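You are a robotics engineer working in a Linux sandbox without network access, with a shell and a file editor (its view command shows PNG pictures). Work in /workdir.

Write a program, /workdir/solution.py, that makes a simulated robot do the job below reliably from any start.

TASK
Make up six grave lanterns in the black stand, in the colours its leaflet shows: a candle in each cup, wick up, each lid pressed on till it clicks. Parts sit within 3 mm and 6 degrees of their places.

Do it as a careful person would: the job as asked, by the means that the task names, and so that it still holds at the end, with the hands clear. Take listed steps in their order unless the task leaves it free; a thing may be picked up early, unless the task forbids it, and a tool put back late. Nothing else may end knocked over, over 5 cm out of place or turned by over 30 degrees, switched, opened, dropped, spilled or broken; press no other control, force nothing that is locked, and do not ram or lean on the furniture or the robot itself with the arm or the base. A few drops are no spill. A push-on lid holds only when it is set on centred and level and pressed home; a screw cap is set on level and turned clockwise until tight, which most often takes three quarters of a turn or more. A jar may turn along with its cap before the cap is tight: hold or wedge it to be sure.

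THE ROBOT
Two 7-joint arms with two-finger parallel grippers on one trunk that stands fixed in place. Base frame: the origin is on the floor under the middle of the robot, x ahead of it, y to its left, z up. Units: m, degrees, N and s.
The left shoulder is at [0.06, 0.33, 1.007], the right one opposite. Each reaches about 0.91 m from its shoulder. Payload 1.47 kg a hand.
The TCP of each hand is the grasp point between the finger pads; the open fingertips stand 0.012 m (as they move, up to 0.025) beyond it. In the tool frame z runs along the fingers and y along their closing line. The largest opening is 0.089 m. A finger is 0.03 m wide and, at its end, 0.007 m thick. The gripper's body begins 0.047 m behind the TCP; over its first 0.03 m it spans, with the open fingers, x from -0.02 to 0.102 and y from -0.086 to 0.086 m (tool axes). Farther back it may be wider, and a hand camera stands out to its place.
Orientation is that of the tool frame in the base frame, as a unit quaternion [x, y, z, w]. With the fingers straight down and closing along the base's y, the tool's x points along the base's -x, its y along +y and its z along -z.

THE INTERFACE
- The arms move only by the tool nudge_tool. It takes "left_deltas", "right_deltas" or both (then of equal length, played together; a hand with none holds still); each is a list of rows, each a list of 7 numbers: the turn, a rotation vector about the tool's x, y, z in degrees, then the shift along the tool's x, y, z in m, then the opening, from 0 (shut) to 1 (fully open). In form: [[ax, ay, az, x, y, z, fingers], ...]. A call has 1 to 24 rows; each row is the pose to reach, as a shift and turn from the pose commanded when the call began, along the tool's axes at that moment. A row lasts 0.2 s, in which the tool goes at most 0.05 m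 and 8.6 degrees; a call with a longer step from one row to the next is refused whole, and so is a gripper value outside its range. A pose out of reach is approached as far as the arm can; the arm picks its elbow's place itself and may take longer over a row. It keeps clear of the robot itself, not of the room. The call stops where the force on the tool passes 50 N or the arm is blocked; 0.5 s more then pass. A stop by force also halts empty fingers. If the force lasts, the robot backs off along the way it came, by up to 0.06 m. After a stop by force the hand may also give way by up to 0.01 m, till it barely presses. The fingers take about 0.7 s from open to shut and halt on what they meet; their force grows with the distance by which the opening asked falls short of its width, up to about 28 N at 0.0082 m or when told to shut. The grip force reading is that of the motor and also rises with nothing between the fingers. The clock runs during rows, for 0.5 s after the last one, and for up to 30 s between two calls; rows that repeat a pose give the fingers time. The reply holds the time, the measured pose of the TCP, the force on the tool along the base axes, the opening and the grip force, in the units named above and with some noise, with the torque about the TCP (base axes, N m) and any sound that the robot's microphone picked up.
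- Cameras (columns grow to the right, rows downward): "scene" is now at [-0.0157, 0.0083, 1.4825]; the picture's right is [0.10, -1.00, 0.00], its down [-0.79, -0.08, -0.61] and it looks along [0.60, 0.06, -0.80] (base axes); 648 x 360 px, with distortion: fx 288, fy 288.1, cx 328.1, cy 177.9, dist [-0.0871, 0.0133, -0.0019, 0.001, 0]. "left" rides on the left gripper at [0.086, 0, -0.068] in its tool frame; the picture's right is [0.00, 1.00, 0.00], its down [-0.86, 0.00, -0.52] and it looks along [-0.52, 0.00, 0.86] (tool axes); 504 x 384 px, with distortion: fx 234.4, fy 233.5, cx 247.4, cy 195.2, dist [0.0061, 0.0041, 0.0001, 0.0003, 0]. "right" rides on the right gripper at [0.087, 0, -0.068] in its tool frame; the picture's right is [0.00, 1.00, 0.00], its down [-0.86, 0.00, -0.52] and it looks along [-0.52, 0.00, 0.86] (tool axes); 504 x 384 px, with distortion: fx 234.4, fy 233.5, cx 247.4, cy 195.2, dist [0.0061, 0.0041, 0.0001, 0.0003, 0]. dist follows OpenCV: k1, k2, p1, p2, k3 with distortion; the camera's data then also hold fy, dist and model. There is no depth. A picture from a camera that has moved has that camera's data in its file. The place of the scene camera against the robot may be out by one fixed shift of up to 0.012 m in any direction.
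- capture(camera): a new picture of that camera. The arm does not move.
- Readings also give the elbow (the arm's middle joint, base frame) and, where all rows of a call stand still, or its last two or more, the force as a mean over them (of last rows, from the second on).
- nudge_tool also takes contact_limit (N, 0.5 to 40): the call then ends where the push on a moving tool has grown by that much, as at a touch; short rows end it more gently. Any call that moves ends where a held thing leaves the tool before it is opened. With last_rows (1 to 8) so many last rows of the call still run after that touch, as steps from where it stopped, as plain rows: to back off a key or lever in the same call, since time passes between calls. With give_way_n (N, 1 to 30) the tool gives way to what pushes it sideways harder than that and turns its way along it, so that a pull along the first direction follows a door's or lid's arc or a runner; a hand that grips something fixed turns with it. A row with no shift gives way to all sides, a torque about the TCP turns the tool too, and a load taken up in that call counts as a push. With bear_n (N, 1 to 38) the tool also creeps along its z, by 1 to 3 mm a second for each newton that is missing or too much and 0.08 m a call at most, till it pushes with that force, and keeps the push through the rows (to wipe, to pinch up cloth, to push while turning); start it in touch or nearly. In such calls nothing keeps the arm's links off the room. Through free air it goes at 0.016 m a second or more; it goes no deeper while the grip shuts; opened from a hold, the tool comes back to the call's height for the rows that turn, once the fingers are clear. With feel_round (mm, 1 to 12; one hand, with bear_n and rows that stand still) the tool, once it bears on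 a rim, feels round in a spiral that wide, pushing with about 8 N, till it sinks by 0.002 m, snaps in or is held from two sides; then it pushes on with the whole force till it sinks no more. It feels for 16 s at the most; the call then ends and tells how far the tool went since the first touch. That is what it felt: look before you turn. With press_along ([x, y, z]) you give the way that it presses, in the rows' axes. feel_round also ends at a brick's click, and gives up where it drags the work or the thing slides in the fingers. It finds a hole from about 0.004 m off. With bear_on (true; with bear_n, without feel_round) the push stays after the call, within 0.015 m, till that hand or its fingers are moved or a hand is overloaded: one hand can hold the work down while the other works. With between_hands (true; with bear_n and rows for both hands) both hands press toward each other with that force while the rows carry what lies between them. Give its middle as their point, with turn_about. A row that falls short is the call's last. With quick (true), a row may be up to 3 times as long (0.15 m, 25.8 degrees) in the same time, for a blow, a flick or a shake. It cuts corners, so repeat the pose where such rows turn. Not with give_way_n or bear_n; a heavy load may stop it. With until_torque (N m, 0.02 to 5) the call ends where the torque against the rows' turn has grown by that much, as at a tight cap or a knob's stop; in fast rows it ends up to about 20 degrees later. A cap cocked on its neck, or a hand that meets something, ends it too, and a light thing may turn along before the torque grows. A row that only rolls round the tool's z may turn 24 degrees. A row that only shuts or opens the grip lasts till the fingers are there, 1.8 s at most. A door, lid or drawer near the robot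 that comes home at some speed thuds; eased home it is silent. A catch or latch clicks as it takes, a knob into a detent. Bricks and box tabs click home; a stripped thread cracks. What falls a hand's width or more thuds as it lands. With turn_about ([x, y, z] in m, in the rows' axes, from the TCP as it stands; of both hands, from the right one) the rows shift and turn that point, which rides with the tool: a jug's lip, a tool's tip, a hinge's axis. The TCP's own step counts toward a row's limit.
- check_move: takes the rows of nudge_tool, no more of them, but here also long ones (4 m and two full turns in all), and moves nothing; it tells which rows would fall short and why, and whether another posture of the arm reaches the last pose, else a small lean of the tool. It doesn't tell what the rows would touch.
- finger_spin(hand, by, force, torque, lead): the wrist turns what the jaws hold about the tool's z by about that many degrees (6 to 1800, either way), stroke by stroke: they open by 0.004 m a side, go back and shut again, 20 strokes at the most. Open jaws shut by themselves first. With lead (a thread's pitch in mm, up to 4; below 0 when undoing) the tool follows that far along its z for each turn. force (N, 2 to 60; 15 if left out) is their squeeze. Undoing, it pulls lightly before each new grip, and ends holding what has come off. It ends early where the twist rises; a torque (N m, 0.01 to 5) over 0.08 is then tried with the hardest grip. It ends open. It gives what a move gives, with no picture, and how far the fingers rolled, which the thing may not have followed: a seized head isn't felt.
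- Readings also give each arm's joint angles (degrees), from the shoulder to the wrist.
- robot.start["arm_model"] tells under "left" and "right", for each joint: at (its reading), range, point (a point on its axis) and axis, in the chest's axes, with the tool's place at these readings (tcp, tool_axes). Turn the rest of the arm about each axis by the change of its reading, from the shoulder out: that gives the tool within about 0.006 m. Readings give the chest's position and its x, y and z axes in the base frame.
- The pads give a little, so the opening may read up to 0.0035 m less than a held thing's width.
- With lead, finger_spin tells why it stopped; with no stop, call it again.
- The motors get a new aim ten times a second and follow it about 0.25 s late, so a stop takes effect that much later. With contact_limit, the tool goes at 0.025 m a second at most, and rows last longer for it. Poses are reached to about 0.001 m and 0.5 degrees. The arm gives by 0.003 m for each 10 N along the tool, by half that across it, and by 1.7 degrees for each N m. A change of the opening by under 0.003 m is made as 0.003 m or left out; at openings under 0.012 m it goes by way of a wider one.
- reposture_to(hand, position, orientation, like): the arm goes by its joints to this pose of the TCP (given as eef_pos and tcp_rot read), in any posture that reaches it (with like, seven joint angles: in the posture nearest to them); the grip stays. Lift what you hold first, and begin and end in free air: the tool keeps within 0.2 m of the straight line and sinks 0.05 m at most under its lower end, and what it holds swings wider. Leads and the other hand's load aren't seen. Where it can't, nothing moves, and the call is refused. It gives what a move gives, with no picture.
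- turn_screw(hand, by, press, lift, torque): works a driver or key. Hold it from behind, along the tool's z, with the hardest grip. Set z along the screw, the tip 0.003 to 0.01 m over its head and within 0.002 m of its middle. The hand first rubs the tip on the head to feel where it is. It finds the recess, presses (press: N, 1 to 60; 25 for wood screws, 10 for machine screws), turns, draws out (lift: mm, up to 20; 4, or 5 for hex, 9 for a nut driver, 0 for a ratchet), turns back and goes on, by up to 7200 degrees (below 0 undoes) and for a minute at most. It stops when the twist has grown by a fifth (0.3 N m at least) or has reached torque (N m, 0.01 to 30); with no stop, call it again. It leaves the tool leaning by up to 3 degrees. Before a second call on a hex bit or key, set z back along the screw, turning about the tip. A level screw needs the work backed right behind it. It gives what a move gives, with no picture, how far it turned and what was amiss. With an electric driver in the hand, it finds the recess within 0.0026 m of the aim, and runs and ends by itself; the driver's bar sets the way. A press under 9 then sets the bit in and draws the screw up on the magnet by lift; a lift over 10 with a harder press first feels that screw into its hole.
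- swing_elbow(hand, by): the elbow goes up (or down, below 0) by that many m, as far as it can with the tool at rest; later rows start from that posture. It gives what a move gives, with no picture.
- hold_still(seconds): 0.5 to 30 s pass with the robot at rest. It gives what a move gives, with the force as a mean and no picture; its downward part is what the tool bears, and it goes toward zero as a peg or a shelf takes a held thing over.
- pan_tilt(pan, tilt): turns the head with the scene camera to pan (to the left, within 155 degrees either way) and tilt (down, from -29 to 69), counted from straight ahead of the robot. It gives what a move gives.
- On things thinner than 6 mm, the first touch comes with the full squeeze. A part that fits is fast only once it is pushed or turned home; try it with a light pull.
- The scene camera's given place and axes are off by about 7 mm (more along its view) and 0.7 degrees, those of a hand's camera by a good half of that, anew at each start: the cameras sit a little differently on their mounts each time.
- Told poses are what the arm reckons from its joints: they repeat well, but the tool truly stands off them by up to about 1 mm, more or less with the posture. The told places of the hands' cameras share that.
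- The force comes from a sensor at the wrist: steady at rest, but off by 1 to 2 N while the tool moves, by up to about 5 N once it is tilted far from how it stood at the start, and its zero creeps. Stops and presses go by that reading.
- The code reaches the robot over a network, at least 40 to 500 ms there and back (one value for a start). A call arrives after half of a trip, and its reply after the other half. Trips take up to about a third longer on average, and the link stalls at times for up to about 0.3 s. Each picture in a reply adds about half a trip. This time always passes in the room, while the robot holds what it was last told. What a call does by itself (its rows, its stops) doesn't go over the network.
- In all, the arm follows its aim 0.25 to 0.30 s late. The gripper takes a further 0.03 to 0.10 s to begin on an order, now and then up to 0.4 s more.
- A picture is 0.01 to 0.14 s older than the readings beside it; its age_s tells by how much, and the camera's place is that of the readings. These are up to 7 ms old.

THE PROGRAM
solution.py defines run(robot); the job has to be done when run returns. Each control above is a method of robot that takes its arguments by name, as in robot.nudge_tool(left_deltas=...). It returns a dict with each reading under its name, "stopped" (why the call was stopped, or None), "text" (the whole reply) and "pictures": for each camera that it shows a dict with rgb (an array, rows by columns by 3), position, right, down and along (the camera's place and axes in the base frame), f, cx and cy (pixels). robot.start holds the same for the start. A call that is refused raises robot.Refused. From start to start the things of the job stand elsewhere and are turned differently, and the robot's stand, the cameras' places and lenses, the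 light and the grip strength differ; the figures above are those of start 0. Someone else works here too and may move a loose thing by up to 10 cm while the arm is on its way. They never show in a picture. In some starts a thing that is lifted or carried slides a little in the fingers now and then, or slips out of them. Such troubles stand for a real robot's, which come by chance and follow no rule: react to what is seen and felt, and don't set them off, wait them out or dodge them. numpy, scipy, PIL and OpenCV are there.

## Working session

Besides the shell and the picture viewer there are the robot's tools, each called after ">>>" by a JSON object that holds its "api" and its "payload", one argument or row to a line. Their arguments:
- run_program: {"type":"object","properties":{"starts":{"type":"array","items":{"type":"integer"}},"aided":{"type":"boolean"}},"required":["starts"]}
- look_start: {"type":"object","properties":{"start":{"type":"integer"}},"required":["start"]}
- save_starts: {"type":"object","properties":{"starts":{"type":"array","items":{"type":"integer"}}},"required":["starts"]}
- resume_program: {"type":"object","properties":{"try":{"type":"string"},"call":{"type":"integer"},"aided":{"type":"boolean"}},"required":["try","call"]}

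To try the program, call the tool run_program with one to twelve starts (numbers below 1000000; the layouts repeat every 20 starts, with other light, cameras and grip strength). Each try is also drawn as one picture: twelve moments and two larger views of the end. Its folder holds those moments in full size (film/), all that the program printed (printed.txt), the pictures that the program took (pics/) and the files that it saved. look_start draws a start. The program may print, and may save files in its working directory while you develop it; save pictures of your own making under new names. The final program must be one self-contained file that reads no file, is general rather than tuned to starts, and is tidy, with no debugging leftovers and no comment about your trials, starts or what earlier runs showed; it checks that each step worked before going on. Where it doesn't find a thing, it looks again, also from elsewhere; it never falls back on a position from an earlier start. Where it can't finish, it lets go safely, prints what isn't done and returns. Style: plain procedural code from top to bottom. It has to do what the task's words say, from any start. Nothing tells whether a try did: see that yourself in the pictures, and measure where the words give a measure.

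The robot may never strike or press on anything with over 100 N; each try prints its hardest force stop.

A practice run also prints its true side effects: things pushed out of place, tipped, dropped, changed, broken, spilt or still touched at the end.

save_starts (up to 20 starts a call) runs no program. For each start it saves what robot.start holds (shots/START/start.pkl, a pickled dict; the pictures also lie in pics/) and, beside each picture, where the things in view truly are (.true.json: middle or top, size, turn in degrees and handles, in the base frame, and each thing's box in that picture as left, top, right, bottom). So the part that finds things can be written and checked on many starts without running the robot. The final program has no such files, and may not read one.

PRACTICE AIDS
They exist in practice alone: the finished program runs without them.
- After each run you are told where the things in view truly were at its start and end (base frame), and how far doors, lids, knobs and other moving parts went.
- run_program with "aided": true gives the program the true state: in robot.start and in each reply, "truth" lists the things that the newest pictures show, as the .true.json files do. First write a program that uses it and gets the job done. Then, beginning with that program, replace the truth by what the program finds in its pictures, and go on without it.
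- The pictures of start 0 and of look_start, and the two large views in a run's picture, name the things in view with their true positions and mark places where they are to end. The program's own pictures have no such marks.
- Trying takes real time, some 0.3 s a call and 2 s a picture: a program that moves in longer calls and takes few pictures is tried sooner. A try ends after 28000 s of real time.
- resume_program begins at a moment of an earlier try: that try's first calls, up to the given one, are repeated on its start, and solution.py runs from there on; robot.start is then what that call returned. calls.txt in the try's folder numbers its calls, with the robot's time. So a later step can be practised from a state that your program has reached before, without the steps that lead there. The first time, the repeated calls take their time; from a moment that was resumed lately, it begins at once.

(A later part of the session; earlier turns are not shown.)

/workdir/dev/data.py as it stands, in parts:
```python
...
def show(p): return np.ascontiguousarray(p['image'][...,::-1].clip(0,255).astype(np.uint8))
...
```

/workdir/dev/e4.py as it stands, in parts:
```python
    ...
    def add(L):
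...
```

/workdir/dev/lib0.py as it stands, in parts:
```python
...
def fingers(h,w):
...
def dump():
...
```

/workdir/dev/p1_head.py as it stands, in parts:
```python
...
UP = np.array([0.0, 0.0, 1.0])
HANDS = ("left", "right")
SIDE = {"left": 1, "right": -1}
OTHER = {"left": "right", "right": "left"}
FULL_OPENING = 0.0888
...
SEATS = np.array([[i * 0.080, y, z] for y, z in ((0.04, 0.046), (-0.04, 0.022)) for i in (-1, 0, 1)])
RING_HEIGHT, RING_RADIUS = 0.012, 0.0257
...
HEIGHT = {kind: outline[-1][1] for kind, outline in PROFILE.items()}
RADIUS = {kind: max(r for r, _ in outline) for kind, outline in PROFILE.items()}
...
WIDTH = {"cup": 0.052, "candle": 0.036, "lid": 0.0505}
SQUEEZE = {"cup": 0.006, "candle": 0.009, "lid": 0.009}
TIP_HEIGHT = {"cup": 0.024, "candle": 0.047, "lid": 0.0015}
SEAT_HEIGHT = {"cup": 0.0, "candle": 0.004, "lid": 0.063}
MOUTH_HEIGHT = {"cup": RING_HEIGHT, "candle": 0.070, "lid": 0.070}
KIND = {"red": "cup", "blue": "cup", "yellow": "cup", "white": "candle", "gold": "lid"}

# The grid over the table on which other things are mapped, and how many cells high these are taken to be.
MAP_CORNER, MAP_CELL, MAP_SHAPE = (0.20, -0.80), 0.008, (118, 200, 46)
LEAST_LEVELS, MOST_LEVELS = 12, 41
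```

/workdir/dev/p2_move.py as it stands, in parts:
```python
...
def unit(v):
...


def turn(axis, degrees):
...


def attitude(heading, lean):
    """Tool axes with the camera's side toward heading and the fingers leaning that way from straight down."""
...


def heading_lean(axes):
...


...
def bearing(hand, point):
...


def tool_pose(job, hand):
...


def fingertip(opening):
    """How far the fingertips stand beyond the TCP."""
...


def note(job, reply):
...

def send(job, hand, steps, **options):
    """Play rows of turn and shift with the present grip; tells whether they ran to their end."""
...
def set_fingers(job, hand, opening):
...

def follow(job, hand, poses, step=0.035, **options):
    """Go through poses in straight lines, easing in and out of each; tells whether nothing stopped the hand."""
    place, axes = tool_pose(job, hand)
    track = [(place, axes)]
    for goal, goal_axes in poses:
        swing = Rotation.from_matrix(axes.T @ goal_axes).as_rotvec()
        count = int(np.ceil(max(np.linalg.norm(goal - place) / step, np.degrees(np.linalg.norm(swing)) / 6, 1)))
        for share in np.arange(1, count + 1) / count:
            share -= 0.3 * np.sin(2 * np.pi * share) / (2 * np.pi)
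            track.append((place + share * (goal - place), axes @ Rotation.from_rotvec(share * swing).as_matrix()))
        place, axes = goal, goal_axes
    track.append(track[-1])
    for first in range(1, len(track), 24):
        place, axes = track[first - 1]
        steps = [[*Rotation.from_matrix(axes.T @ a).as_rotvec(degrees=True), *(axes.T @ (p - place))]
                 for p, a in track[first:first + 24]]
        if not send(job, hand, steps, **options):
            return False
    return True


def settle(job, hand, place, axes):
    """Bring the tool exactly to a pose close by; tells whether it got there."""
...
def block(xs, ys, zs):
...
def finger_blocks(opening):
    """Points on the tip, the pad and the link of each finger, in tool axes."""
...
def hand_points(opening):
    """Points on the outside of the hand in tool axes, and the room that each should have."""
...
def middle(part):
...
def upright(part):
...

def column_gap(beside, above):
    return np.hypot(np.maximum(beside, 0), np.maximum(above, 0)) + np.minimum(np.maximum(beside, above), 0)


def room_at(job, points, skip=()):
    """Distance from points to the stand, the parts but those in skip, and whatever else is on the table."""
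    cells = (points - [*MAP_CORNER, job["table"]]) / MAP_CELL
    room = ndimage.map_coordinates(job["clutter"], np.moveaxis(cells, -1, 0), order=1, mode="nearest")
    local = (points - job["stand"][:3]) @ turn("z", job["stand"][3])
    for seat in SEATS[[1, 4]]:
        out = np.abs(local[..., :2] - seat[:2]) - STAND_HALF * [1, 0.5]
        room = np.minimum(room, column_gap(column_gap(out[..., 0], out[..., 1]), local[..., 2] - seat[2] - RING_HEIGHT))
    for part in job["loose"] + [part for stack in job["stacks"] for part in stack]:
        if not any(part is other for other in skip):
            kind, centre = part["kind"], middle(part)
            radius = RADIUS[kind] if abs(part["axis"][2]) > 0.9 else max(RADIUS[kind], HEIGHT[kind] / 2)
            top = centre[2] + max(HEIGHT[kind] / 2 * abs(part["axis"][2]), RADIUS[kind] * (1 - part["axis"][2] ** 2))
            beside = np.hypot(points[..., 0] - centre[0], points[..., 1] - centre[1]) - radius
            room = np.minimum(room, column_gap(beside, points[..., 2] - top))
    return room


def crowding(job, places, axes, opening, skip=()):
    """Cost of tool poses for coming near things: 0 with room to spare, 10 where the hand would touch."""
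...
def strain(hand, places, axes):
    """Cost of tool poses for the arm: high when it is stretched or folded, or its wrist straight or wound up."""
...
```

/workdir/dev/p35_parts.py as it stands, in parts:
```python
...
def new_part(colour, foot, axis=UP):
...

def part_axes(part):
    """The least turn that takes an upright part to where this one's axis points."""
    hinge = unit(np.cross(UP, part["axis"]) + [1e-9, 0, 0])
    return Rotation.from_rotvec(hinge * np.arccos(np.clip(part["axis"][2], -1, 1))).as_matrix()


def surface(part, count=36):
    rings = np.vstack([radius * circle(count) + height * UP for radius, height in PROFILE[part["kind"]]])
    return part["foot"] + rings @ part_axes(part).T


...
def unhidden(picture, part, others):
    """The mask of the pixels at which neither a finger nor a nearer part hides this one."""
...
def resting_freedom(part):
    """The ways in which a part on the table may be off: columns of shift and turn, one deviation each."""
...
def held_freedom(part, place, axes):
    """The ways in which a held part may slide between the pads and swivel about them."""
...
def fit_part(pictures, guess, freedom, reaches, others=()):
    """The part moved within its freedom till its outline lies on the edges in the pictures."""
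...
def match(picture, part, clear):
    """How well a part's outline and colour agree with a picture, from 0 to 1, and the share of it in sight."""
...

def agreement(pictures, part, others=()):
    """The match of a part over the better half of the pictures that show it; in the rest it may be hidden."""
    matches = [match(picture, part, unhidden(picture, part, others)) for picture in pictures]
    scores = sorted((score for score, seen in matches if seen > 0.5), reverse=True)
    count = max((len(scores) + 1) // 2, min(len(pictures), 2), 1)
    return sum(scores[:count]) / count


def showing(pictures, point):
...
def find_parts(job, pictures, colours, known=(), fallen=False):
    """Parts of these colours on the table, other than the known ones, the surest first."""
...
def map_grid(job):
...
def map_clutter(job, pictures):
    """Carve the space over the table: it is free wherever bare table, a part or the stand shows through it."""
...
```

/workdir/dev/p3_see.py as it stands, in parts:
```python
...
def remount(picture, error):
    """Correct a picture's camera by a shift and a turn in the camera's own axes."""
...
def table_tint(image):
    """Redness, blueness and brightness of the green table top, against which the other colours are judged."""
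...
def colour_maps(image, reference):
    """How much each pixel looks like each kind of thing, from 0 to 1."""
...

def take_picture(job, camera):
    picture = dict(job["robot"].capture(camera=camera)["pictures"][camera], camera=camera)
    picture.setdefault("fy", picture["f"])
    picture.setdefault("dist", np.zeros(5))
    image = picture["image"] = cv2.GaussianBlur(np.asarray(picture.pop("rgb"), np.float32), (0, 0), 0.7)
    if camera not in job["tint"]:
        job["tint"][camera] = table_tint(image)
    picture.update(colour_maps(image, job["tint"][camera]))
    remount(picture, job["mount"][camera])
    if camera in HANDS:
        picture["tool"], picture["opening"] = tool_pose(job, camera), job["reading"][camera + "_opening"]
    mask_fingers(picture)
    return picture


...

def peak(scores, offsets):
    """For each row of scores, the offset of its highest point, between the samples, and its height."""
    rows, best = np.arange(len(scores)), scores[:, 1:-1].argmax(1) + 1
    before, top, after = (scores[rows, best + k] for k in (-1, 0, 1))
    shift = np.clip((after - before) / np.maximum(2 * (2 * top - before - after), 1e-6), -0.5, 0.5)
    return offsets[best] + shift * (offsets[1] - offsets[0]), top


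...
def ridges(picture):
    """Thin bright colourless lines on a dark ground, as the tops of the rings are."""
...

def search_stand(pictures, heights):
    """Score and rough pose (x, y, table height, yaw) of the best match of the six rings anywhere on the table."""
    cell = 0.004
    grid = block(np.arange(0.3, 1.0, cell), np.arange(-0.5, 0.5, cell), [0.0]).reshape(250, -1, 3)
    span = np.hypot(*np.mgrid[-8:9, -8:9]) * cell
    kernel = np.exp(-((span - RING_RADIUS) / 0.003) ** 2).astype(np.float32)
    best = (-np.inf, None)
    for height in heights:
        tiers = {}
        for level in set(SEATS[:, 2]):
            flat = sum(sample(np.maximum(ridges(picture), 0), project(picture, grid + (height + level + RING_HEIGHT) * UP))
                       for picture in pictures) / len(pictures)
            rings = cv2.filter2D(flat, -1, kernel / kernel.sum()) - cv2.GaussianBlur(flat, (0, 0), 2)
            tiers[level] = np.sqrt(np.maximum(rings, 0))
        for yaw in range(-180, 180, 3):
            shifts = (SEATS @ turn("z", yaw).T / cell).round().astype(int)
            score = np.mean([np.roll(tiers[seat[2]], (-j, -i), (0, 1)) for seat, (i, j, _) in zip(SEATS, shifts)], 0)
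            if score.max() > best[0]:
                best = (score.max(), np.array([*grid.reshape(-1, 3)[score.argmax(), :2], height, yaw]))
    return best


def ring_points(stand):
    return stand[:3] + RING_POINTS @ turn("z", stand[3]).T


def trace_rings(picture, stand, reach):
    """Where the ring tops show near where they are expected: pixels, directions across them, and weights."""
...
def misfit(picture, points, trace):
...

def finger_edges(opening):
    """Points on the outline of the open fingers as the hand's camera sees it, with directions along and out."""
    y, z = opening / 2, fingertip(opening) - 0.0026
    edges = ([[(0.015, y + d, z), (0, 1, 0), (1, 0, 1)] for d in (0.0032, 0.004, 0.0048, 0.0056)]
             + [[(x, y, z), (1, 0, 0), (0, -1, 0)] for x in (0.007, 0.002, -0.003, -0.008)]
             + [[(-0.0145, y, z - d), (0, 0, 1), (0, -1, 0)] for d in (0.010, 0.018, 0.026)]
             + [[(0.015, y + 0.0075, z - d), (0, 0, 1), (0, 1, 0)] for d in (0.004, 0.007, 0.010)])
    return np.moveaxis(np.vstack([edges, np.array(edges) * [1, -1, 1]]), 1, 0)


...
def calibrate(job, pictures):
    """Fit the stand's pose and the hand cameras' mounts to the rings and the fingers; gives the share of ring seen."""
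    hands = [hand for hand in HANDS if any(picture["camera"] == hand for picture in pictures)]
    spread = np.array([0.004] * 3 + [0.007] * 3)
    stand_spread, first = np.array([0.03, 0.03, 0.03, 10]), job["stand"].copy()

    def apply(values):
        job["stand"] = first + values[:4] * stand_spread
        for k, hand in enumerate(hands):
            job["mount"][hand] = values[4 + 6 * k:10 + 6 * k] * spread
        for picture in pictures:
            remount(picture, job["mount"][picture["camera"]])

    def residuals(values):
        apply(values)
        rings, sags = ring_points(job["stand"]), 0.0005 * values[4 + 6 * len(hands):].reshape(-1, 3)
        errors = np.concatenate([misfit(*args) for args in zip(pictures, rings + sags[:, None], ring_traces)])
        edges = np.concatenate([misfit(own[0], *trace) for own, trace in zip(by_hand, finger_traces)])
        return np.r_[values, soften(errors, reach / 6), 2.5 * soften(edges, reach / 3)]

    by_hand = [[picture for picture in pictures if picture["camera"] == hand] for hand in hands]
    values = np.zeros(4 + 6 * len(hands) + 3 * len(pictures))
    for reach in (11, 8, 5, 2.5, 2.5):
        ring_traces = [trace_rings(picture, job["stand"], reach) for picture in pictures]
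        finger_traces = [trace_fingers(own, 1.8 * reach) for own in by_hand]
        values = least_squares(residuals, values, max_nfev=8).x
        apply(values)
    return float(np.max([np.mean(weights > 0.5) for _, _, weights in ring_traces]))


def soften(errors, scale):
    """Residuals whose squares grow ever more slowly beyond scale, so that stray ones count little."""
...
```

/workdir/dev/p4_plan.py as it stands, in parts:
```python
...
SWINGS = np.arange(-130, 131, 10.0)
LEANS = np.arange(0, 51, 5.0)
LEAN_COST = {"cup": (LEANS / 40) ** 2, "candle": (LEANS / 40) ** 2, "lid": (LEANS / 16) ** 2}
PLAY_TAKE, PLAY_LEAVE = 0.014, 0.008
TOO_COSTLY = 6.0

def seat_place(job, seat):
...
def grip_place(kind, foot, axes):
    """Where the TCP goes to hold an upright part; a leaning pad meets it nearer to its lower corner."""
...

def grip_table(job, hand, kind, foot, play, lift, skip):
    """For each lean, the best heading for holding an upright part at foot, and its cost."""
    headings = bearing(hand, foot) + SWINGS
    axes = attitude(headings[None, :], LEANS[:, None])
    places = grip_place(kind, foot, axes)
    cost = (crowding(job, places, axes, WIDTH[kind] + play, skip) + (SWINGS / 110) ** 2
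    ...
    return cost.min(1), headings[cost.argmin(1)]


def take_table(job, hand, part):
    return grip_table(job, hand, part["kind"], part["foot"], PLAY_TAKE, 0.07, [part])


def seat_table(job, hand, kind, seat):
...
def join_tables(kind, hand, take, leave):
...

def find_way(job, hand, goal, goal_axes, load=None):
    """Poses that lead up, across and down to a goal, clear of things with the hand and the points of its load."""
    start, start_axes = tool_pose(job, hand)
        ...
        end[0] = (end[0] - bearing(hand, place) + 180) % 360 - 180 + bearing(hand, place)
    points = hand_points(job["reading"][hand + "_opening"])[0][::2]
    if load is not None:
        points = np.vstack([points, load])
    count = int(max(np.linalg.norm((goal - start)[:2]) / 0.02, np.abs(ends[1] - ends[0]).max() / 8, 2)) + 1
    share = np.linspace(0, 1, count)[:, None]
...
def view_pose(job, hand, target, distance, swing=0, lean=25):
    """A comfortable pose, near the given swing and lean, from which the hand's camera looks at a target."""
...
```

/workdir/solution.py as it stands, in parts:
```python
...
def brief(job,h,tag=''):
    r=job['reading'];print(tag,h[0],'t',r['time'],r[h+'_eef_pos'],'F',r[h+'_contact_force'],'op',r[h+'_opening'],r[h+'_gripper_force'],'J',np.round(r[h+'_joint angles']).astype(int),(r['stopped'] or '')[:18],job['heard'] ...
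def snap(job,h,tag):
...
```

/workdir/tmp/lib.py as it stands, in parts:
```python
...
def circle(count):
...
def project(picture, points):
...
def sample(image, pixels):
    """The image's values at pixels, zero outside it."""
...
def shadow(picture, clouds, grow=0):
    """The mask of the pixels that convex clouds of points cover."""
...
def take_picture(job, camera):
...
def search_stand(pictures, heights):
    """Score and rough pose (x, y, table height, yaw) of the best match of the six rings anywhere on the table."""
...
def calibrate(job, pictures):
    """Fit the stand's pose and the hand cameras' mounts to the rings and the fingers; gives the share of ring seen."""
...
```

```bash
cd /workdir/dev; python - <<'E'
s=open('p1_head.py').read()
s=s.replace('''"gold": "lid"}
''','''"gold": "lid"}

# The leaflet: the colour of the cup in each seat, and its steps as (layer, seats).
PATTERN = ("red", "blue", "red", "yellow", "red", "yellow")
LAYERS = [(colour, "white", "gold") for colour in PATTERN]
STEPS = ((0, range(3)), (0, range(3, 6)), (1, range(6)), (2, range(6)))
''')
open('p1_head.py','w').write(s)

s=open('p2_move.py').read()
s=s.replace('''    for part in job["loose"] + [part for stack in job["stacks"] for part in stack]:''','''    for part in resting_parts(job):''')
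s=s.replace('''def column_gap(''','''def resting_parts(job):
    return job["loose"] + [part for stack in job["stacks"] for part in stack]


def shifted(part, place, axes):
    """A part given in a frame that stands at place with these axes."""
    return dict(part, foot=place + axes @ part["foot"], axis=axes @ part["axis"])


def column_gap(''')
open('p2_move.py','w').write(s)

s=open('p35_parts.py').read()
a=s.index('def part_axes');b=s.index('def surface')
s=s[:a]+'''def tilting(axis):
    """The least turn that takes the vertical to an axis."""
    hinge = unit(np.cross(UP, axis) + [1e-9, 0, 0])
    return Rotation.from_rotvec(hinge * np.arccos(np.clip(axis[2], -1, 1))).as_matrix()


'''+s[b:]
s=s.replace('part_axes(part)','tilting(part["axis"])')
open('p35_parts.py','w').write(s)

s=open('p4_plan.py').read()
s=s.replace('def find_way(job, hand, goal, goal_axes, load=None):','def find_way(job, hand, goal, goal_axes):').replace('with the hand and the points of its load','with the hand and what it holds')
s=s.replace('''    points = hand_points(job["reading"][hand + "_opening"])[0][::2]
    if load is not None:
        points = np.vstack([points, load])
''','''    points = hand_points(max(job["reading"][hand + "_opening"], job["opening"][hand]))[0][::2]
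    if job["held"][hand]:
        points = np.vstack([points, surface(job["held"][hand], 8)])
''')
s+='''

def choose_move(job, layer, seats):
    """Share the loose parts out among the seats; gives the easiest of these moves, or None."""
    colours = [LAYERS[seat][layer] for seat in seats]
    parts = [part for part in job["loose"] if part["colour"] in colours and upright(part)]
    kind = KIND[colours[0]]
    takes = [{hand: take_table(job, hand, part) for hand in HANDS} for part in parts]
    leaves = [{hand: seat_table(job, hand, kind, seat) for hand in HANDS} for seat in seats]
    moves, costs = {}, np.full((len(seats), len(parts)), 1e4)
    for i, j in np.ndindex(costs.shape):
        if parts[j]["colour"] == colours[i]:
            options = [join_tables(kind, hand, takes[j][hand], leaves[i][hand]) for hand in HANDS]
            moves[i, j] = dict(min(options, key=lambda move: move["cost"]), seat=seats[i], part=parts[j])
            costs[i, j] = min(moves[i, j]["cost"], 2 * TOO_COSTLY)
    shared = [moves[pair] for pair in zip(*linear_sum_assignment(costs)) if pair in moves]
    return min(shared, key=lambda move: move["cost"] + 0.5 * (move["hand"] not in job["out"]), default=None)
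'''
s=s.replace('''    return grip_table(job, hand, part["kind"], part["foot"], PLAY_TAKE, 0.07, [part])''','''    cost, headings = grip_table(job, hand, part["kind"], part["foot"], PLAY_TAKE, 0.07, [part])
    for failed_hand, lean in part.get("failed", ()):
        cost = cost + 3 * (failed_hand == hand) * np.exp(-((LEANS - lean) / 8) ** 2)
    return cost, headings''')
open('p4_plan.py','w').write(s)
E
cat > p5_round.py <<'E'


# ---------------------------------------------------------------- getting about and looking round

SURVEY_HEIGHT = 1.09
SURVEY_VIEWS = ((0.54, 0.14, 24), (0.42, 0.14, 12), (0.66, 0.14, 31), (0.68, 0.42, 33), (0.54, 0.42, 24), (0.42, 0.42, 12))
REST_POSTURE = [-85, 35, 90, 110, -30, 60, 20]
SURE = 0.6


def reachable(job, hand, poses):
    place, axes = tool_pose(job, hand)
    rows = [[*map(float, step), 1.0] for step in steps_to(poses, place, axes)]
    try:
        return "fall short" not in job["robot"].check_move(**{hand + "_deltas": rows})["text"]
    except job["robot"].Refused:
        return False


def arrived(job, hand, place, axes):
    now, now_axes = tool_pose(job, hand)
    return np.linalg.norm(now - place) < 0.004 and np.abs(now_axes - axes).max() < 0.04


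def rest_pose(hand):
    return np.array([0.48, 0.62 * SIDE[hand], SURVEY_HEIGHT]), attitude(35 * SIDE[hand], 15)


def unwind(job, hand):
    """Go to the resting place in the posture from which the arm reaches the whole table."""
    place, axes = rest_pose(hand)
    try:
        note(job, job["robot"].reposture_to(hand=hand, position=place.tolist(), like=REST_POSTURE,
                                            orientation=Rotation.from_matrix(axes).as_quat().tolist()))
    except job["robot"].Refused:
        follow(job, hand, [(place, axes)])


def park(job, hand):
    for _ in range(2):
        if follow(job, hand, find_way(job, hand, *rest_pose(hand))):
            unwind(job, hand)
            break
    job["out"].discard(hand)


def rise(job, hand, height):
    place, axes = tool_pose(job, hand)
    return follow(job, hand, [(place + height * UP, axes)], step=0.02)


def travel(job, hand, place, axes, onward=()):
    """Go to a pose over the things on the table, provided that the poses onward from it are in reach as well."""
    if OTHER[hand] in job["out"]:
        park(job, OTHER[hand])
    way = find_way(job, hand, place, axes)
    if not reachable(job, hand, [*way, *onward]):
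        park(job, hand)
        way = find_way(job, hand, place, axes)
        if not reachable(job, hand, [*way, *onward]):
            return False
    job["out"].add(hand)
    return follow(job, hand, way) and arrived(job, hand, place, axes)


def views_of(job, hand, target, views):
    """Pictures of a place from each (distance, swing, lean) that the hand can get to."""
    if not job["held"][hand]:
        job["opening"][hand] = FULL_OPENING
    return [take_picture(job, hand) for view in views if travel(job, hand, *view_pose(job, hand, target, *view))]


def fly_over(job, spread=0.0):
    """Pictures of the whole table from high above; spread moves the views sideways."""
    pictures = []
    for hand in list(job["out"]):
        park(job, hand)
    for hand in HANDS:
        job["opening"][hand] = FULL_OPENING
        for x, y, lean in SURVEY_VIEWS:
            place = np.array([x, (y + spread) * SIDE[hand], SURVEY_HEIGHT])
            follow(job, hand, [(place, attitude(0.5 * bearing(hand, place), lean))])
            pictures.append(take_picture(job, hand))
        follow(job, hand, [rest_pose(hand)])
    return pictures


def missing(job):
    """The colours of the parts that the job needs and whose place isn't known, one entry for each."""
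    colours = [colour for layers in LAYERS for colour in layers]
    for part in resting_parts(job) + [part for part in job["held"].values() if part]:
        colours.remove(part["colour"])
    return colours


def review(job, pictures, fallen=True):
    """Strike off the loose parts that the pictures show to be gone, and look for all that are missing."""
    def stays(part):
        matches = [match(picture, part, unhidden(picture, part, known)) for picture in showing(pictures, middle(part))]
        scores = [score for score, seen in matches if seen > 0.6]
        return len(scores) < 2 or max(scores) > 0.5
    known = resting_parts(job)
    job["loose"] = [part for part in job["loose"] if stays(part)]
    for part in find_parts(job, pictures, sorted(set(missing(job))), resting_parts(job), fallen):
        if part["score"] > SURE and part["colour"] in missing(job):
            job["loose"].append(part)


def look_around(job, hand, place):
    target = np.r_[place[:2], job["table"]]
    review(job, views_of(job, hand, target, ((0.32, 0, 30), (0.32, -60, 5), (0.32, 60, 5))))


def survey(job):
    """Find the stand, the parts and the obstacles, and calibrate the hands' cameras; tells whether the stand was found."""
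    for hand in HANDS:
        rise(job, hand, max(SURVEY_HEIGHT - tool_pose(job, hand)[0][2], 0))
        unwind(job, hand)
    for spread in (0.0, -0.07, 0.09):
        pictures = fly_over(job, spread)
        job["stand"] = search_stand(job, pictures, np.arange(0.68, 0.82, 0.01))
        calibrate(job, showing(pictures, job["stand"][:3]))
        job["table"], job["loose"] = job["stand"][2], []
        review(job, pictures, fallen=False)
        map_clutter(job, pictures)
        close = [picture for hand in HANDS for picture in
                 views_of(job, hand, job["stand"][:3] + 0.04 * UP, ((0.22, 0, 30), (0.25, -60, 15), (0.25, 65, 15)))]
        shares = calibrate(job, close + pictures)[:len(close)]
        if len(close) > 3 and min(shares) > 0.5:
            job["table"], job["loose"] = job["stand"][2], []
            review(job, pictures + close, fallen=False)
            if missing(job):
                pictures += fly_over(job, spread + 0.08)
                review(job, pictures + close)
            map_clutter(job, pictures + close)
            return True
    return False
E
cat > p6_job.py <<'E'


# ---------------------------------------------------------------- taking and placing

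CLOSE_REACHES = (0.008, 0.006, 0.004, 0.003, 0.002)
PROBES = 0.0015 * np.array([(0, 0, 0), (1, 0, 0), (-1, 0, 0), (0, 1, 0), (0, -1, 0), (2, 0, 0), (-2, 0, 0),
                            (1.3, 1.3, 0), (-1.3, 1.3, 0), (-1.3, -1.3, 0), (1.3, -1.3, 0), (3, 0, 0), (-3, 0, 0)])


def without(parts, part):
    return [other for other in parts if other is not part]


def sight(job, picture, part, reaches=CLOSE_REACHES):
    """A resting part as a close picture shows it near where it is believed to be, or None."""
    others = without(resting_parts(job), part)
    seen = fit_part([picture], part, resting_freedom(part), reaches, others)
    score, share = match(picture, seen, unhidden(picture, seen, others))
    return seen if score > 0.45 and share > 0.3 else None


def hold(job, hand, part):
    place, axes = tool_pose(job, hand)
    job["held"][hand] = shifted(part, -axes.T @ place, axes.T)


def holding(job, hand):
    part = job["held"][hand]
    return bool(part) and job["reading"][hand + "_opening"] > job["opening"][hand] + 0.002


def pick_up(job, hand, part, axes):
    """Take a loose part, looking at it from above and again before the fingers shut; tells whether it is held."""
    kind, place = part["kind"], grasp_place(job, part, axes)
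    lift = max(job["table"] + 0.115 - place[2], 0.05)
    job["opening"][hand] = WIDTH[kind] + PLAY_TAKE
    failure = [*part.get("failed", ()), (hand, heading_lean(axes)[1])]
    if not travel(job, hand, place + lift * UP, axes, [(place, axes)]):
        part["failed"] = failure
        return False
    picture = take_picture(job, hand)
    seen = sight(job, picture, part, (0.02, 0.014, *CLOSE_REACHES))
    if not seen:
        job["loose"] = without(job["loose"], part)
        look_around(job, hand, place)
        return False
    part.update(seen)
    aim, place = place, grasp_place(job, part, axes)
    if np.linalg.norm(place - aim) > 0.008 or abs(part["axis"] @ axes[:, 1]) > 0.15:
        return False
    settle(job, hand, place + lift * UP, axes)
    if follow(job, hand, [(place, axes)], step=0.005, contact_limit=5) and settle(job, hand, place, axes):
        seen = sight(job, take_picture(job, hand), part)
        if seen and np.linalg.norm(middle(seen) - middle(part)) < 0.004:
            if abs(set_fingers(job, hand, WIDTH[kind] - SQUEEZE[kind]) - WIDTH[kind]) < 0.0035:
                job["loose"] = without(job["loose"], part)
                hold(job, hand, part)
                return rise(job, hand, 0.07) and holding(job, hand)
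            set_fingers(job, hand, WIDTH[kind] + PLAY_TAKE)
    part["failed"] = failure
    rise(job, hand, place[2] + lift - tool_pose(job, hand)[0][2])
    return False


def look_past_load(job, hand):
    """A picture with the held part masked out, after seeing in it whether that part has slid in the fingers."""
    picture = take_picture(job, hand)
    part = shifted(job["held"][hand], *picture["tool"])
    freedom = held_freedom(part, *picture["tool"])
    fits = [fit_part([picture], part, scale * freedom, (*wide, *CLOSE_REACHES)) for scale, wide in ((1, ()), (3, (0.016, 0.016, 0.012)))]
    scores = [match(picture, fit, picture["clear"])[0] for fit in fits]
    seen = fits[scores[1] > scores[0] + 0.1]
    if max(scores) > 0.45 and (np.linalg.norm(middle(seen) - middle(part)) > 0.002 or seen["axis"] @ part["axis"] < 0.9992):
        hold(job, hand, seen)
    picture["clear"] = picture["clear"] * (1 - shadow(picture, [surface(seen)], 3))
    return picture


def carrying_pose(job, hand, foot, axes):
    """The tool pose nearest to axes that holds the part upright with its foot at a place."""
    held = job["held"][hand]
    axes = tilting(axes @ held["axis"]).T @ axes
    return foot - axes @ held["foot"], axes


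def let_go(job, hand):
    kind, job["held"][hand] = job["held"][hand]["kind"], None
    set_fingers(job, hand, WIDTH[kind] + PLAY_LEAVE)
    rise(job, hand, HEIGHT[kind] - TIP_HEIGHT[kind] + 0.03)


def lower_in(job, hand, base, axes):
    """Lower the held part into the ring or cup, or onto the cup, at base; where it meets a rim, try beside that."""
    kind = job["held"][hand]["kind"]
    goal, axes = carrying_pose(job, hand, base + SEAT_HEIGHT[kind] * UP, axes)
    over = goal + (MOUTH_HEIGHT[kind] - SEAT_HEIGHT[kind] + 0.005) * UP
    if kind == "candle":
        tips = np.vstack([finger[0] for finger in finger_blocks(WIDTH[kind])]) @ axes[2]
        goal[2] = base[2] + HEIGHT["cup"] - tips.min() + 0.004
    if not follow(job, hand, [(np.r_[over[:2], max(tool_pose(job, hand)[0][2], over[2])], axes), (over, axes)], step=0.015):
        return False
    for probe in PROBES @ attitude(heading_lean(axes)[0], 0).T:
        if not (holding(job, hand) and settle(job, hand, over + probe, axes)):
            return False
        follow(job, hand, [(goal + probe - 0.004 * UP, axes)], step=0.002, contact_limit=5)
        if tool_pose(job, hand)[0][2] < goal[2] + 0.0035:
            return True
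        follow(job, hand, [(over + probe, axes)], step=0.008)
    return False


def seated(job, picture, seat, part):
    """Whether a picture shows a part in its place at the top of a seat's stack."""
    if part["kind"] == "candle":
        disc = project(picture, part["foot"] + HEIGHT["candle"] * UP + 0.011 * circle(16))
        return sample(picture["white"], disc).mean() > 0.7
    others = resting_parts(job)
    seen = fit_part([picture], part, np.diag([0.002, 0.002, 0.003, 0.03, 0.03, 0]), CLOSE_REACHES, others)
    return (match(picture, seen, unhidden(picture, seen, others))[0] > 0.35 and seen["axis"][2] > 0.995
            and np.linalg.norm(middle(seen) - middle(part)) < 0.0045)


def put_in(job, hand, seat, axes):
    """Carry the held part to a seat, look where that is, and leave the part in it; tells whether it sits there."""
    held = job["held"][hand]
    place, axes = carrying_pose(job, hand, seat_place(job, seat) + (MOUTH_HEIGHT[held["kind"]] + 0.005) * UP, axes)
    short = place - 0.04 * unit(np.cross(UP, axes[:, 1])) + 0.02 * UP
    for _ in range(20):
        short[2] += 0.005 * (room_at(job, surface(shifted(held, short, axes), 8)).min() < 0.018)
    if not (travel(job, hand, short, axes, [(place, axes)]) and holding(job, hand)):
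        return False
    base = locate_seat(job, [look_past_load(job, hand)], seat)
    if base is None or np.linalg.norm(base - seat_place(job, seat)) > 0.005:
        job["doubt"] = True
        return False
    job["heard"] = ""
    if not lower_in(job, hand, base, axes):
        rise(job, hand, 0.02)
        return False
    let_go(job, hand)
    part = new_part(held["colour"], base + SEAT_HEIGHT[held["kind"]] * UP)
    job["stacks"][seat].append(part)
    job["clicked"][seat] = part["kind"] == "lid" and clicked(job)
    job["doubt"] = not seated(job, take_picture(job, hand), seat, part)
    return True


def clicked(job):
    return "snap" in job["heard"] or "click" in job["heard"]


def press_lid(job, seat):
    """Press on the top of a lid with shut fingers, harder each time, till it clicks."""
    top = job["stacks"][seat][-1]["foot"] + HEIGHT["lid"] * UP
    hand, place, axes = press_pose(job, top, job["stacks"][seat])
    job["opening"][hand] = 0.0
    if not travel(job, hand, place + 0.03 * UP, axes, [(place, axes)]):
        return
    set_fingers(job, hand, 0.0)
    job["heard"] = ""
    if settle(job, hand, place + 0.010 * UP, axes):
        touched = not follow(job, hand, [(place - 0.005 * UP, axes)], step=0.002, contact_limit=4)
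        if touched and tool_pose(job, hand)[0][2] < place[2] + 0.004:
            for force in (15, 25, 38):
                if not clicked(job):
                    send(job, hand, np.zeros((8, 6)), bear_n=force, press_along=(-axes[2]).tolist())
    follow(job, hand, [(place + 0.04 * UP, axes)], step=0.015)
    job["clicked"][seat] = clicked(job)
    job["doubt"] = not clicked(job)


def set_down(job, hand):
    """Leave the held part on a free spot of the table: upright if the grip allows it, else lying handy for righting."""
    for place, axes in resting_poses(job, hand):
        if holding(job, hand) and travel(job, hand, place + 0.05 * UP, axes, [(place, axes)]):
            look_past_load(job, hand)
            held = job["held"][hand]
            if axes[2] @ held["axis"] > 0.7:
                place, axes = carrying_pose(job, hand, np.r_[(place + axes @ held["foot"])[:2], job["table"]], axes)
            follow(job, hand, [(place + 0.02 * UP, axes)], step=0.015)
            follow(job, hand, [(place - 0.01 * UP, axes)], step=0.003, contact_limit=4)
            part = shifted(held, *tool_pose(job, hand))
            let_go(job, hand)
            job["loose"].append(dict(new_part(part["colour"], np.r_[part["foot"][:2], job["table"]]) if upright(part) else part, handy=True))
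            return True
    return False


def recover(job, hand):
    """After a move went wrong: put away what the hand still holds, or look for what it has lost."""
    if job["held"][hand] and not set_down(job, hand) and not holding(job, hand):
        job["held"][hand] = None
        look_around(job, hand, tool_pose(job, hand)[0])


# ---------------------------------------------------------------- the job

def next_step(job):
    """The layer and the open seats of the first step of the leaflet that isn't done, or None."""
    for layer, seats in STEPS:
        seats = [seat for seat in seats if len(job["stacks"][seat]) == layer]
        if seats:
            return layer, seats
    return None


def assemble(job):
    searches, inspected = 0, False
    for _ in range(70):
        step = next_step(job)
        unpressed = [seat for seat, stack in enumerate(job["stacks"]) if len(stack) == 3 and not job["clicked"][seat]]
        if any(job["held"].values()) or (inspected and not step and not unpressed):
            return
        inspected = job["doubt"] or not (step or unpressed)
        if inspected:
            inspect_stand(job)
            continue
        if unpressed:
            press_lid(job, unpressed[0])
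            continue
        if missing(job):
            if searches == 3:
                return
            review(job, fly_over(job, (0.0, 0.09, -0.07)[searches]))
            searches = searches + 1 if missing(job) else 0
            continue
        move = choose_move(job, *step)
        if not move:
            return
        hand = move["hand"]
        if not (pick_up(job, hand, move["part"], move["take"]) and put_in(job, hand, move["seat"], move["leave"])):
            recover(job, hand)


def report(job):
    undone = []
    for seat, stack in enumerate(job["stacks"]):
        lacks = [f"{PATTERN[seat]} cup", "candle", "lid"][len(stack):] or ["the click of its lid"] * (not job["clicked"][seat])
        if lacks:
            undone.append(f"lantern {seat % 3 + 1} of the {('upper', 'lower')[seat // 3]} tier lacks {', '.join(lacks)}")
    print("Not done: " + "; ".join(undone) + "." if undone else "All six lanterns are made up, and each lid clicked.")


def run(robot):
    job = {"robot": robot, "reading": robot.start, "heard": "", "out": set(), "doubt": False, "tint": {},
           "opening": dict.fromkeys(HANDS, FULL_OPENING), "held": dict.fromkeys(HANDS),
           "mount": dict.fromkeys(HANDS, np.zeros(6)), "loose": [], "stacks": [[] for _ in SEATS],
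           "clicked": [False for _ in SEATS]}
    if survey(job):
        assemble(job)
    for hand in list(job["out"]):
        park(job, hand)
    report(job)
E
```

```text
(no output)
```

```bash
cd /workdir/dev; python - <<'E'
s=open('p2_move.py').read()
s=s.replace('''def follow(job,''','''def steps_to(poses, place, axes):
    return [[*Rotation.from_matrix(axes.T @ a).as_rotvec(degrees=True), *(axes.T @ (p - place))] for p, a in poses]


def follow(job,''')
a=s.index('        place, axes = track[first - 1]');b=s.index('            return False\n    return True\n\n\ndef settle')
s=s[:a]+'        if not send(job, hand, steps_to(track[first:first + 24], *track[first - 1]), **options):\n'+s[b:]
open('p2_move.py','w').write(s)

s=open('p3_see.py').read()
a=s.index('def search_stand');b=s.index('def ring_points')
s=s[:a]+'''def seat_evidence(pictures, grid, cell, colour):
    """For each point of a level grid, how much it looks like a seat: an empty one, or one topped by this colour."""
    if colour:
        top = (SEAT_HEIGHT[KIND[colour]] + 0.9 * HEIGHT[KIND[colour]]) * UP
        flat = np.mean([sample(picture[colour], project(picture, grid + top)) for picture in pictures], 0)
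        return np.maximum(cv2.GaussianBlur(flat, (0, 0), 2) - cv2.GaussianBlur(flat, (0, 0), 8), 0)
    flat = np.mean([sample(np.maximum(ridges(picture), 0), project(picture, grid + RING_HEIGHT * UP)) for picture in pictures], 0)
    kernel = np.exp(-((np.hypot(*np.mgrid[-8:9, -8:9]) * cell - RING_RADIUS) / 0.003) ** 2)
    return np.sqrt(np.maximum(cv2.filter2D(flat, -1, kernel / kernel.sum()) - cv2.GaussianBlur(flat, (0, 0), 2), 0))


def search_stand(job, pictures, heights):
    """The rough pose (x, y, table height, yaw) that matches the six seats best, anywhere on the table."""
    cell = 0.004
    grid = block(np.arange(0.3, 1.0, cell), np.arange(-0.5, 0.5, cell), [0.0]).reshape(250, -1, 3)
    looks = [(seat[2], stack[-1]["colour"] if stack else None) for seat, stack in zip(SEATS, job["stacks"])]
    best = (-np.inf, None)
    for height in heights:
        maps = {look: seat_evidence(pictures, grid + (height + look[0]) * UP, cell, look[1]) for look in set(looks)}
        for yaw in range(-180, 180, 3):
            shifts = (SEATS @ turn("z", yaw).T / cell).round().astype(int)
            score = np.mean([np.roll(maps[look], (-j, -i), (0, 1)) for look, (i, j, _) in zip(looks, shifts)], 0)
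            if score.max() > best[0]:
                best = (score.max(), np.array([*grid.reshape(-1, 3)[score.argmax(), :2], height, yaw]))
    return best[1]


'''+s[b:]
s=s.replace('''def finger_edges(''','''def ring_share(picture, stand, chosen=True):
    """The share of the chosen ring points in sight at which a ring's top does show."""
    points = ring_points(stand)
    pixels, _, weights = trace_rings(picture, stand, 4)
    expected = project(picture, points)
    seen = chosen & (sample(cv2.erode(picture["clear"], np.ones((7, 7))), expected) > 0.99)
    return ((weights > 0.5) & (np.linalg.norm(pixels - expected, axis=1) < 1.3) & seen).sum() / max(seen.sum(), 12)


def finger_edges(''')
s=s.replace('; gives the share of ring seen."""','."""').replace('    return float(np.max([np.mean(weights > 0.5) for _, _, weights in ring_traces]))\n','')
a=s.index('def take_picture');b=s.index('def peak(')
s=s[:a]+'''def finger_shadow(picture):
    place, axes = picture["tool"]
    clouds = []
    for tip, pad, link in finger_blocks(picture["opening"]):
        root = link * [1, 0.25, 1] + [0, 0, -0.025]
        clouds += [place + np.vstack(cloud) @ axes.T for cloud in ([tip, pad], [link, link[[0, 5]] * [1, 0.7, 1], root])]
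    return shadow(picture, clouds, 2)


def take_picture(job, hand):
    """A picture from a hand's camera, with its colour maps and the mask of what the fingers leave clear."""
    picture = dict(job["robot"].capture(camera=hand)["pictures"][hand], camera=hand,
                   tool=tool_pose(job, hand), opening=job["reading"][hand + "_opening"])
    picture.setdefault("fy", picture["f"])
    picture.setdefault("dist", np.zeros(5))
    image = picture["image"] = cv2.GaussianBlur(np.asarray(picture.pop("rgb"), np.float32), (0, 0), 0.7)
    if hand not in job["tint"]:
        job["tint"][hand] = table_tint(image)
    picture.update(colour_maps(image, job["tint"][hand]))
    remount(picture, job["mount"][hand])
    picture["clear"] = 1 - finger_shadow(picture)
    return picture


'''+s[b:]
open('p3_see.py','w').write(s)

s=open('p4_plan.py').read()
s=s.replace('''def grip_table(''','''def grasp_place(job, part, axes):
    """Where the TCP goes to take a part as it stands or lies."""
    if upright(part):
        return grip_place(part["kind"], part["foot"], axes)
    kind = part["kind"]
    place = part["foot"] + WAIST[kind] * part["axis"] - (fingertip(WIDTH[kind]) - 0.011) * axes[..., 2]
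    lowest = place[..., 2] + fingertip(WIDTH[kind]) * axes[..., 2, 2] - 0.015 * np.abs(axes[..., 2, 0])
    return place + np.maximum(job["table"] + 0.0025 - lowest, 0)[..., None] * UP


def grip_table(''')
s=s.replace('''def choose_move(''','''def press_pose(job, top, skip):
    """The hand and its pose for pressing on a point with the lowest edge of the shut fingers."""
    options = []
    for hand in HANDS:
        axes = attitude(bearing(hand, top) + SWINGS[None, :], LEANS[:, None])
        places = top - fingertip(0) * axes[..., 2] + 0.014 * (LEANS[:, None, None] > 0) * axes[..., 0]
        cost = (strain(hand, places, axes) + crowding(job, places, axes, 0.0, skip) + LEAN_COST["lid"][:, None]
                + 0.1 * np.abs(axes - tool_pose(job, hand)[1]).sum((-1, -2)) + (SWINGS / 110) ** 2 + (hand not in job["out"]))
        best = np.unravel_index(cost.argmin(), cost.shape)
        options.append((cost[best], hand, places[best], axes[best]))
    return min(options, key=lambda option: option[0])[1:]


def resting_poses(job, hand):
    """The best few tool poses for leaving the held part on a free spot that is easy to reach."""
    held, spots = job["held"][hand], map_grid(job)[::3, ::3]
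    room = np.minimum(job["bare"][::3, ::3], room_at(job, spots + 0.01 * UP))
    handy = np.array([0.52, job["stand"][1] + 0.1 * SIDE[hand], job["table"]])
    costs = (np.linalg.norm(spots - handy, axis=-1) / 0.25) ** 2 + (np.maximum(0.075 - room, 0) / 0.015) ** 2
    best = np.argsort(costs, axis=None)[:30]
    spots, costs = spots.reshape(-1, 3)[best], costs.ravel()[best]
    headings = bearing(hand, spots)[:, None] + SWINGS
    lean = np.degrees(np.arctan2(held["axis"][0], -held["axis"][2]))
    if RIGHTING_LEANS[0] < lean < RIGHTING_LEANS[1]:
        axes = attitude(headings, lean)
        places = spots[:, None] - axes @ held["foot"]
    else:
        axes = attitude(headings, lean - 90 * np.sign(lean))
        places = spots[:, None] + RADIUS[held["kind"]] * UP - axes @ middle(held)
    costs = (costs[:, None] + crowding(job, places, axes, WIDTH[held["kind"]] + PLAY_LEAVE) + (SWINGS / 110) ** 2
             + np.maximum(strain(hand, places, axes), strain(hand, places + 0.07 * UP, axes)))
    return [(places[i, costs[i].argmin()], axes[i, costs[i].argmin()]) for i in np.argsort(costs.min(1))[:12:3]]


def choose_move(''')
s=s.replace('TOO_COSTLY = 6.0','RIGHTING_LEANS = (-48, 64)\nTOO_COSTLY = 6.0')
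open('p4_plan.py','w').write(s)

s=open('p1_head.py').read()
s=s.replace('SEAT_HEIGHT = {','WAIST = {"cup": 0.038, "candle": 0.046, "lid": 0.008}\nSEAT_HEIGHT = {')
open('p1_head.py','w').write(s)

s=open('p6_job.py').read()
s=s.replace('''def put_in(''','''def locate_seat(job, pictures, seat):
    """Where the pictures show a seat's floor to be, by its ring or by what stands in it; None if they don't."""
    stack = job["stacks"][seat]
    if stack:
        mark, others = stack[2 if len(stack) == 3 else 0], resting_parts(job)
        seen = fit_part(pictures, mark, resting_freedom(mark), CLOSE_REACHES, others)
        return np.r_[seen["foot"][:2], seat_place(job, seat)[2]] if agreement(pictures, seen, others, 0.25) > 0.35 else None
    chosen, stand = np.repeat(np.arange(len(SEATS)) == seat, 28), job["stand"].copy()
    for reach in (12, 7, 4, 3):
        traces = [trace_rings(picture, stand, reach) for picture in pictures]
        stand[:2] += 0.01 * least_squares(lambda shift: np.concatenate([shift] + [
            soften(misfit(picture, ring_points(stand) + [*0.01 * shift, 0], trace)[chosen], reach / 4)
            for picture, trace in zip(pictures, traces)]), np.zeros(2)).x
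    if max(ring_share(picture, stand, chosen) for picture in pictures) < 0.5:
        return None
    return seat_place(job, seat) + (stand - job["stand"])[:3]


def move_stand(job, stand):
    job["stand"] = stand
    for seat, stack in enumerate(job["stacks"]):
        for part in stack:
            part["foot"] = seat_place(job, seat) + SEAT_HEIGHT[part["kind"]] * UP


def inspect_stand(job):
    """Look at the stand from several sides: follow it if it has moved, and strike off what isn't in its place."""
    hand = HANDS[int(job["stand"][1] < 0)]
    pictures = views_of(job, hand, job["stand"][:3] + 0.08 * UP, ((0.27, 0, 30), (0.27, -50, 15), (0.27, 50, 15)))
    job["doubt"] = False
    for _ in range(2 * bool(pictures)):
        found = {seat: locate_seat(job, pictures, seat) for seat in range(len(SEATS))}
        seats = [seat for seat, place in found.items() if place is not None]
        if len(seats) > 3:
            break
        move_stand(job, search_stand(job, pictures, [job["table"]]))
    else:
        return
    places = np.array([found[seat] for seat in seats])
    move_stand(job, least_squares(lambda stand: soften(stand[:3] + SEATS[seats] @ turn("z", stand[3]).T - places, 0.001).ravel() * 1000,
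                                  job["stand"]).x)
    for seat, stack in enumerate(job["stacks"]):
        while stack and not seated(job, pictures, stack[-1]):
            stack.pop()
            job["clicked"][seat] = False


def put_in(''')
a=s.index('def seated(');b=s.index('def locate_seat')
s=s[:a]+'''def seated(job, pictures, part):
    """Whether the pictures show a part level and in its place at the top of a seat's stack."""
    if part["kind"] == "candle":
        disc = part["foot"] + HEIGHT["candle"] * UP + 0.011 * circle(16)
        return max(sample(picture["white"], project(picture, disc)).mean() for picture in pictures) > 0.8
    others = resting_parts(job)
    seen = fit_part(pictures, part, np.diag([0.002, 0.002, 0.003, 0.03, 0.03, 0]), CLOSE_REACHES, others)
    return (agreement(pictures, seen, others, 0.25) > 0.35 and seen["axis"][2] > 0.995
            and np.linalg.norm(middle(seen) - middle(part)) < 0.0045)


'''+s[b:]
s=s.replace('seated(job, take_picture(job, hand), seat, part)','seated(job, [take_picture(job, hand)], part)')
open('p6_job.py','w').write(s)
s=open('p35_parts.py').read()
s=s.replace('def agreement(pictures, part, others=()):','def agreement(pictures, part, others=(), least_seen=0.5):').replace('if seen > 0.5), reverse','if seen > least_seen), reverse')
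open('p35_parts.py','w').write(s)
E
cat > dbg.py <<'E'


# ---- dev wrappers
import pickle as _pk, time as _time, traceback as _tb
_LOG=[];_OUT=[];_DEPTH=[0];_JOB=[None]
def _fmt(v):
    if isinstance(v,dict):
        if 'robot' in v: return ''
        if 'image' in v: return 'pic%d'%v.get('n',-1)
        if 'foot' in v: return '%s@%s%s%s'%(v['colour'],_fmt(v['foot']),'' if v['axis'][2]>.9999 else '^'+str(v['axis'].round(2)),' s%.2f'%v['score'] if 'score' in v else '')
        if 'cost' in v: return '%s seat%s cost%.1f %s'%(v['hand'],v.get('seat'),v['cost'],_fmt(v.get('part')))
    if isinstance(v,np.ndarray):
        if v.shape==(3,3): return 'h%.0f/l%.0f'%tuple(heading_lean(v))
        return '('+','.join('%.1f'%(x*1000) for x in v.ravel()[:3])+(' %.1f'%v[3] if v.size==4 else '')+')'
    if isinstance(v,(list,tuple)): return '['+' '.join(_fmt(x) for x in v[:8])+']' if not(v and isinstance(v[0],dict) and 'image' in v[0]) else 'pics%s'%[p['n'] for p in v]
    if isinstance(v,(float,np.floating)): return '%.3f'%v
    return str(v)
def _say(*a): _OUT.append('  '*_DEPTH[0]+' '.join(map(str,a)))
def _wrap(name,post=None,args=True):
    f=globals().get(name)
    if f is None: return
    def g(*a,**k):
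        i=len(_OUT);_say(name,*([_fmt(x) for x in a] if args else []));_DEPTH[0]+=1
        try: r=f(*a,**k)
        finally: _DEPTH[0]-=1
        _OUT[i]+=' -> '+_fmt(r)+(' | '+post(r,*a) if post else '');return r
    globals()[name]=g
_tp=take_picture
def take_picture(job,hand):
    robot=job['robot'];_JOB[0]=job
    class R:
        def capture(s,camera):
            r=robot.capture(camera=camera);p=dict(r['pictures'][camera]);p['png']=cv2.imencode('.png',p.pop('rgb'))[1]
            p.update(cam=hand,tag=_tb.extract_stack()[-4].name,truth=r.get('truth',[]),reading={k:v for k,v in job['reading'].items() if k not in('pictures','truth','text')},state=_pk.dumps({k:v for k,v in job.items() if k not in('robot','reading','clutter','bare')}));_LOG.append(p);return r
    job['robot']=R()
    try: p=_tp(job,hand)
    finally: job['robot']=robot
    p['n']=len(_LOG)-1;return p
_note=note
def note(job,reply):
    if reply['stopped'] and 'contact' not in reply['stopped'] and 'push' not in reply['stopped']: _say('!! STOP t',reply['time'],reply['stopped'][:160])
    if reply.get('heard'): _say('heard t',reply['time'],reply['heard'])
    return _note(job,reply)
_fo=follow
def follow(job,hand,poses,step=0.035,**o):
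    r=_fo(job,hand,poses,step,**o)
    if o: _say('guarded',r,'left %.1f'%((tool_pose(job,hand)[0]-poses[-1][0])[2]*1000),job['reading'][hand+'_contact_force'],'t',job['reading']['time'],'J',np.round(job['reading'][hand+'_joint angles']).astype(int))
    return r
_se=send
def send(job,hand,steps,**o):
    if 'bear_n' in o:_say('bear',o['bear_n'])
    return _se(job,hand,steps,**o)
_re=reachable
def reachable(*a):
    r=_re(*a)
    if not r:_say('!! unreachable',a[1],_fmt(a[2][-1]),np.round(a[0]['reading'][a[1]+'_joint angles']))
    return r
_tr=travel
def travel(*a):
    r=_tr(*a)
    if not r:_say('!! travel failed',*map(_fmt,a[:4]))
    return r
_lp=look_past_load
def look_past_load(job,hand):
    h=job['held'][hand];p=_lp(job,hand);g=job['held'][hand]
    if g is not h and g:_say('!! slid pic',p['n'],_fmt(g['foot']-h['foot']),'%.1f deg'%np.degrees(np.arccos(min(1,g['axis']@h['axis']))))
    return p
def _sg(r,job,pic,part,*a):
    o=without(resting_parts(job),part);q=r or part
    return _fmt(q['foot']-part['foot'])+' m%.2f/%.2f'%match(pic,q,unhidden(pic,q,o))+' pic%d'%pic['n']+('' if r else ' !!')
def _ls(r,job,pics,seat):
    if r is None: return '!!'
    st=job['stacks'][seat];d=r-seat_place(job,seat)
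    if st: m=st[2 if len(st)==3 else 0];q=agreement(pics,dict(m,foot=np.r_[r[:2],m['foot'][2]]),resting_parts(job),.25)
    else: q=ring_share(pics[0],job['stand']+[*d,0],np.repeat(np.arange(6)==seat,28))
    return _fmt(d)+' q%.2f'%q
_bad=lambda r,*a:'' if r else '!!'
_wrap('sight',_sg,False);_wrap('locate_seat',_ls)
_wrap('calibrate',lambda r,job,pics:_fmt(job['stand'])+str([(job['mount'][h]*1000).round(1).tolist() for h in HANDS])+str([round(float(ring_share(p,job['stand'])),2) for p in pics[:6]]),False)
_wrap('review',lambda r,job,*a:'missing %s min %.2f'%(missing(job),min([p.get('score',1) for p in job['loose']]+[1]))+' '+_fmt([p for p in job['loose'] if not upright(p)]))
for _n in('pick_up','put_in','lower_in','seated','set_down','hand_over'): _wrap(_n,_bad)
for _n in('choose_move','press_lid','inspect_stand','look_around','recover','fly_over','choose_grip','tidy_up','find_strays','reseat_lid'): _wrap(_n)
_run=run
def run(robot):
    t=_time.process_time()
    try: (globals().get('_test') or _run)(robot)
    except Exception: _OUT.append('!! '+_tb.format_exc()[-900:])
    finally:
        open('trace.txt','w').write('\n'.join(_OUT));job=_JOB[0] or {}
        _pk.dump(_LOG,open('log.pkl','wb'));_pk.dump({k:job[k].astype(np.float16) for k in('clutter','bare') if k in job},open('map.pkl','wb'))
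        print('\n'.join(l.strip()[:110] if 'Traceback' not in l else l for l in _OUT if '!!' in l)[-1000:]);print('cpu %.0f pics %d'%(_time.process_time()-t,len(_LOG)))
E
cat > build.sh <<'E'
#!/bin/bash
# build.sh [extra files]: concatenates the parts (plus dev extras) into solution.py
cd /workdir/dev; cat p1_*.py p2_*.py p3_*.py p35_*.py p4_*.py p5_*.py p6_*.py "$@" > ../solution.py; python -m pyflakes ../solution.py 2>/dev/null; python -c "import ast;ast.parse(open('/workdir/solution.py').read())"; wc -l ../solution.py
E
chmod +x build.sh; ./build.sh dbg.py
df -h /workdir | tail -1; du -sh ../runs
```

```text
1394 ../solution.py
/dev/vda        252G  2.1G   80G   3% /
659M	../runs
```

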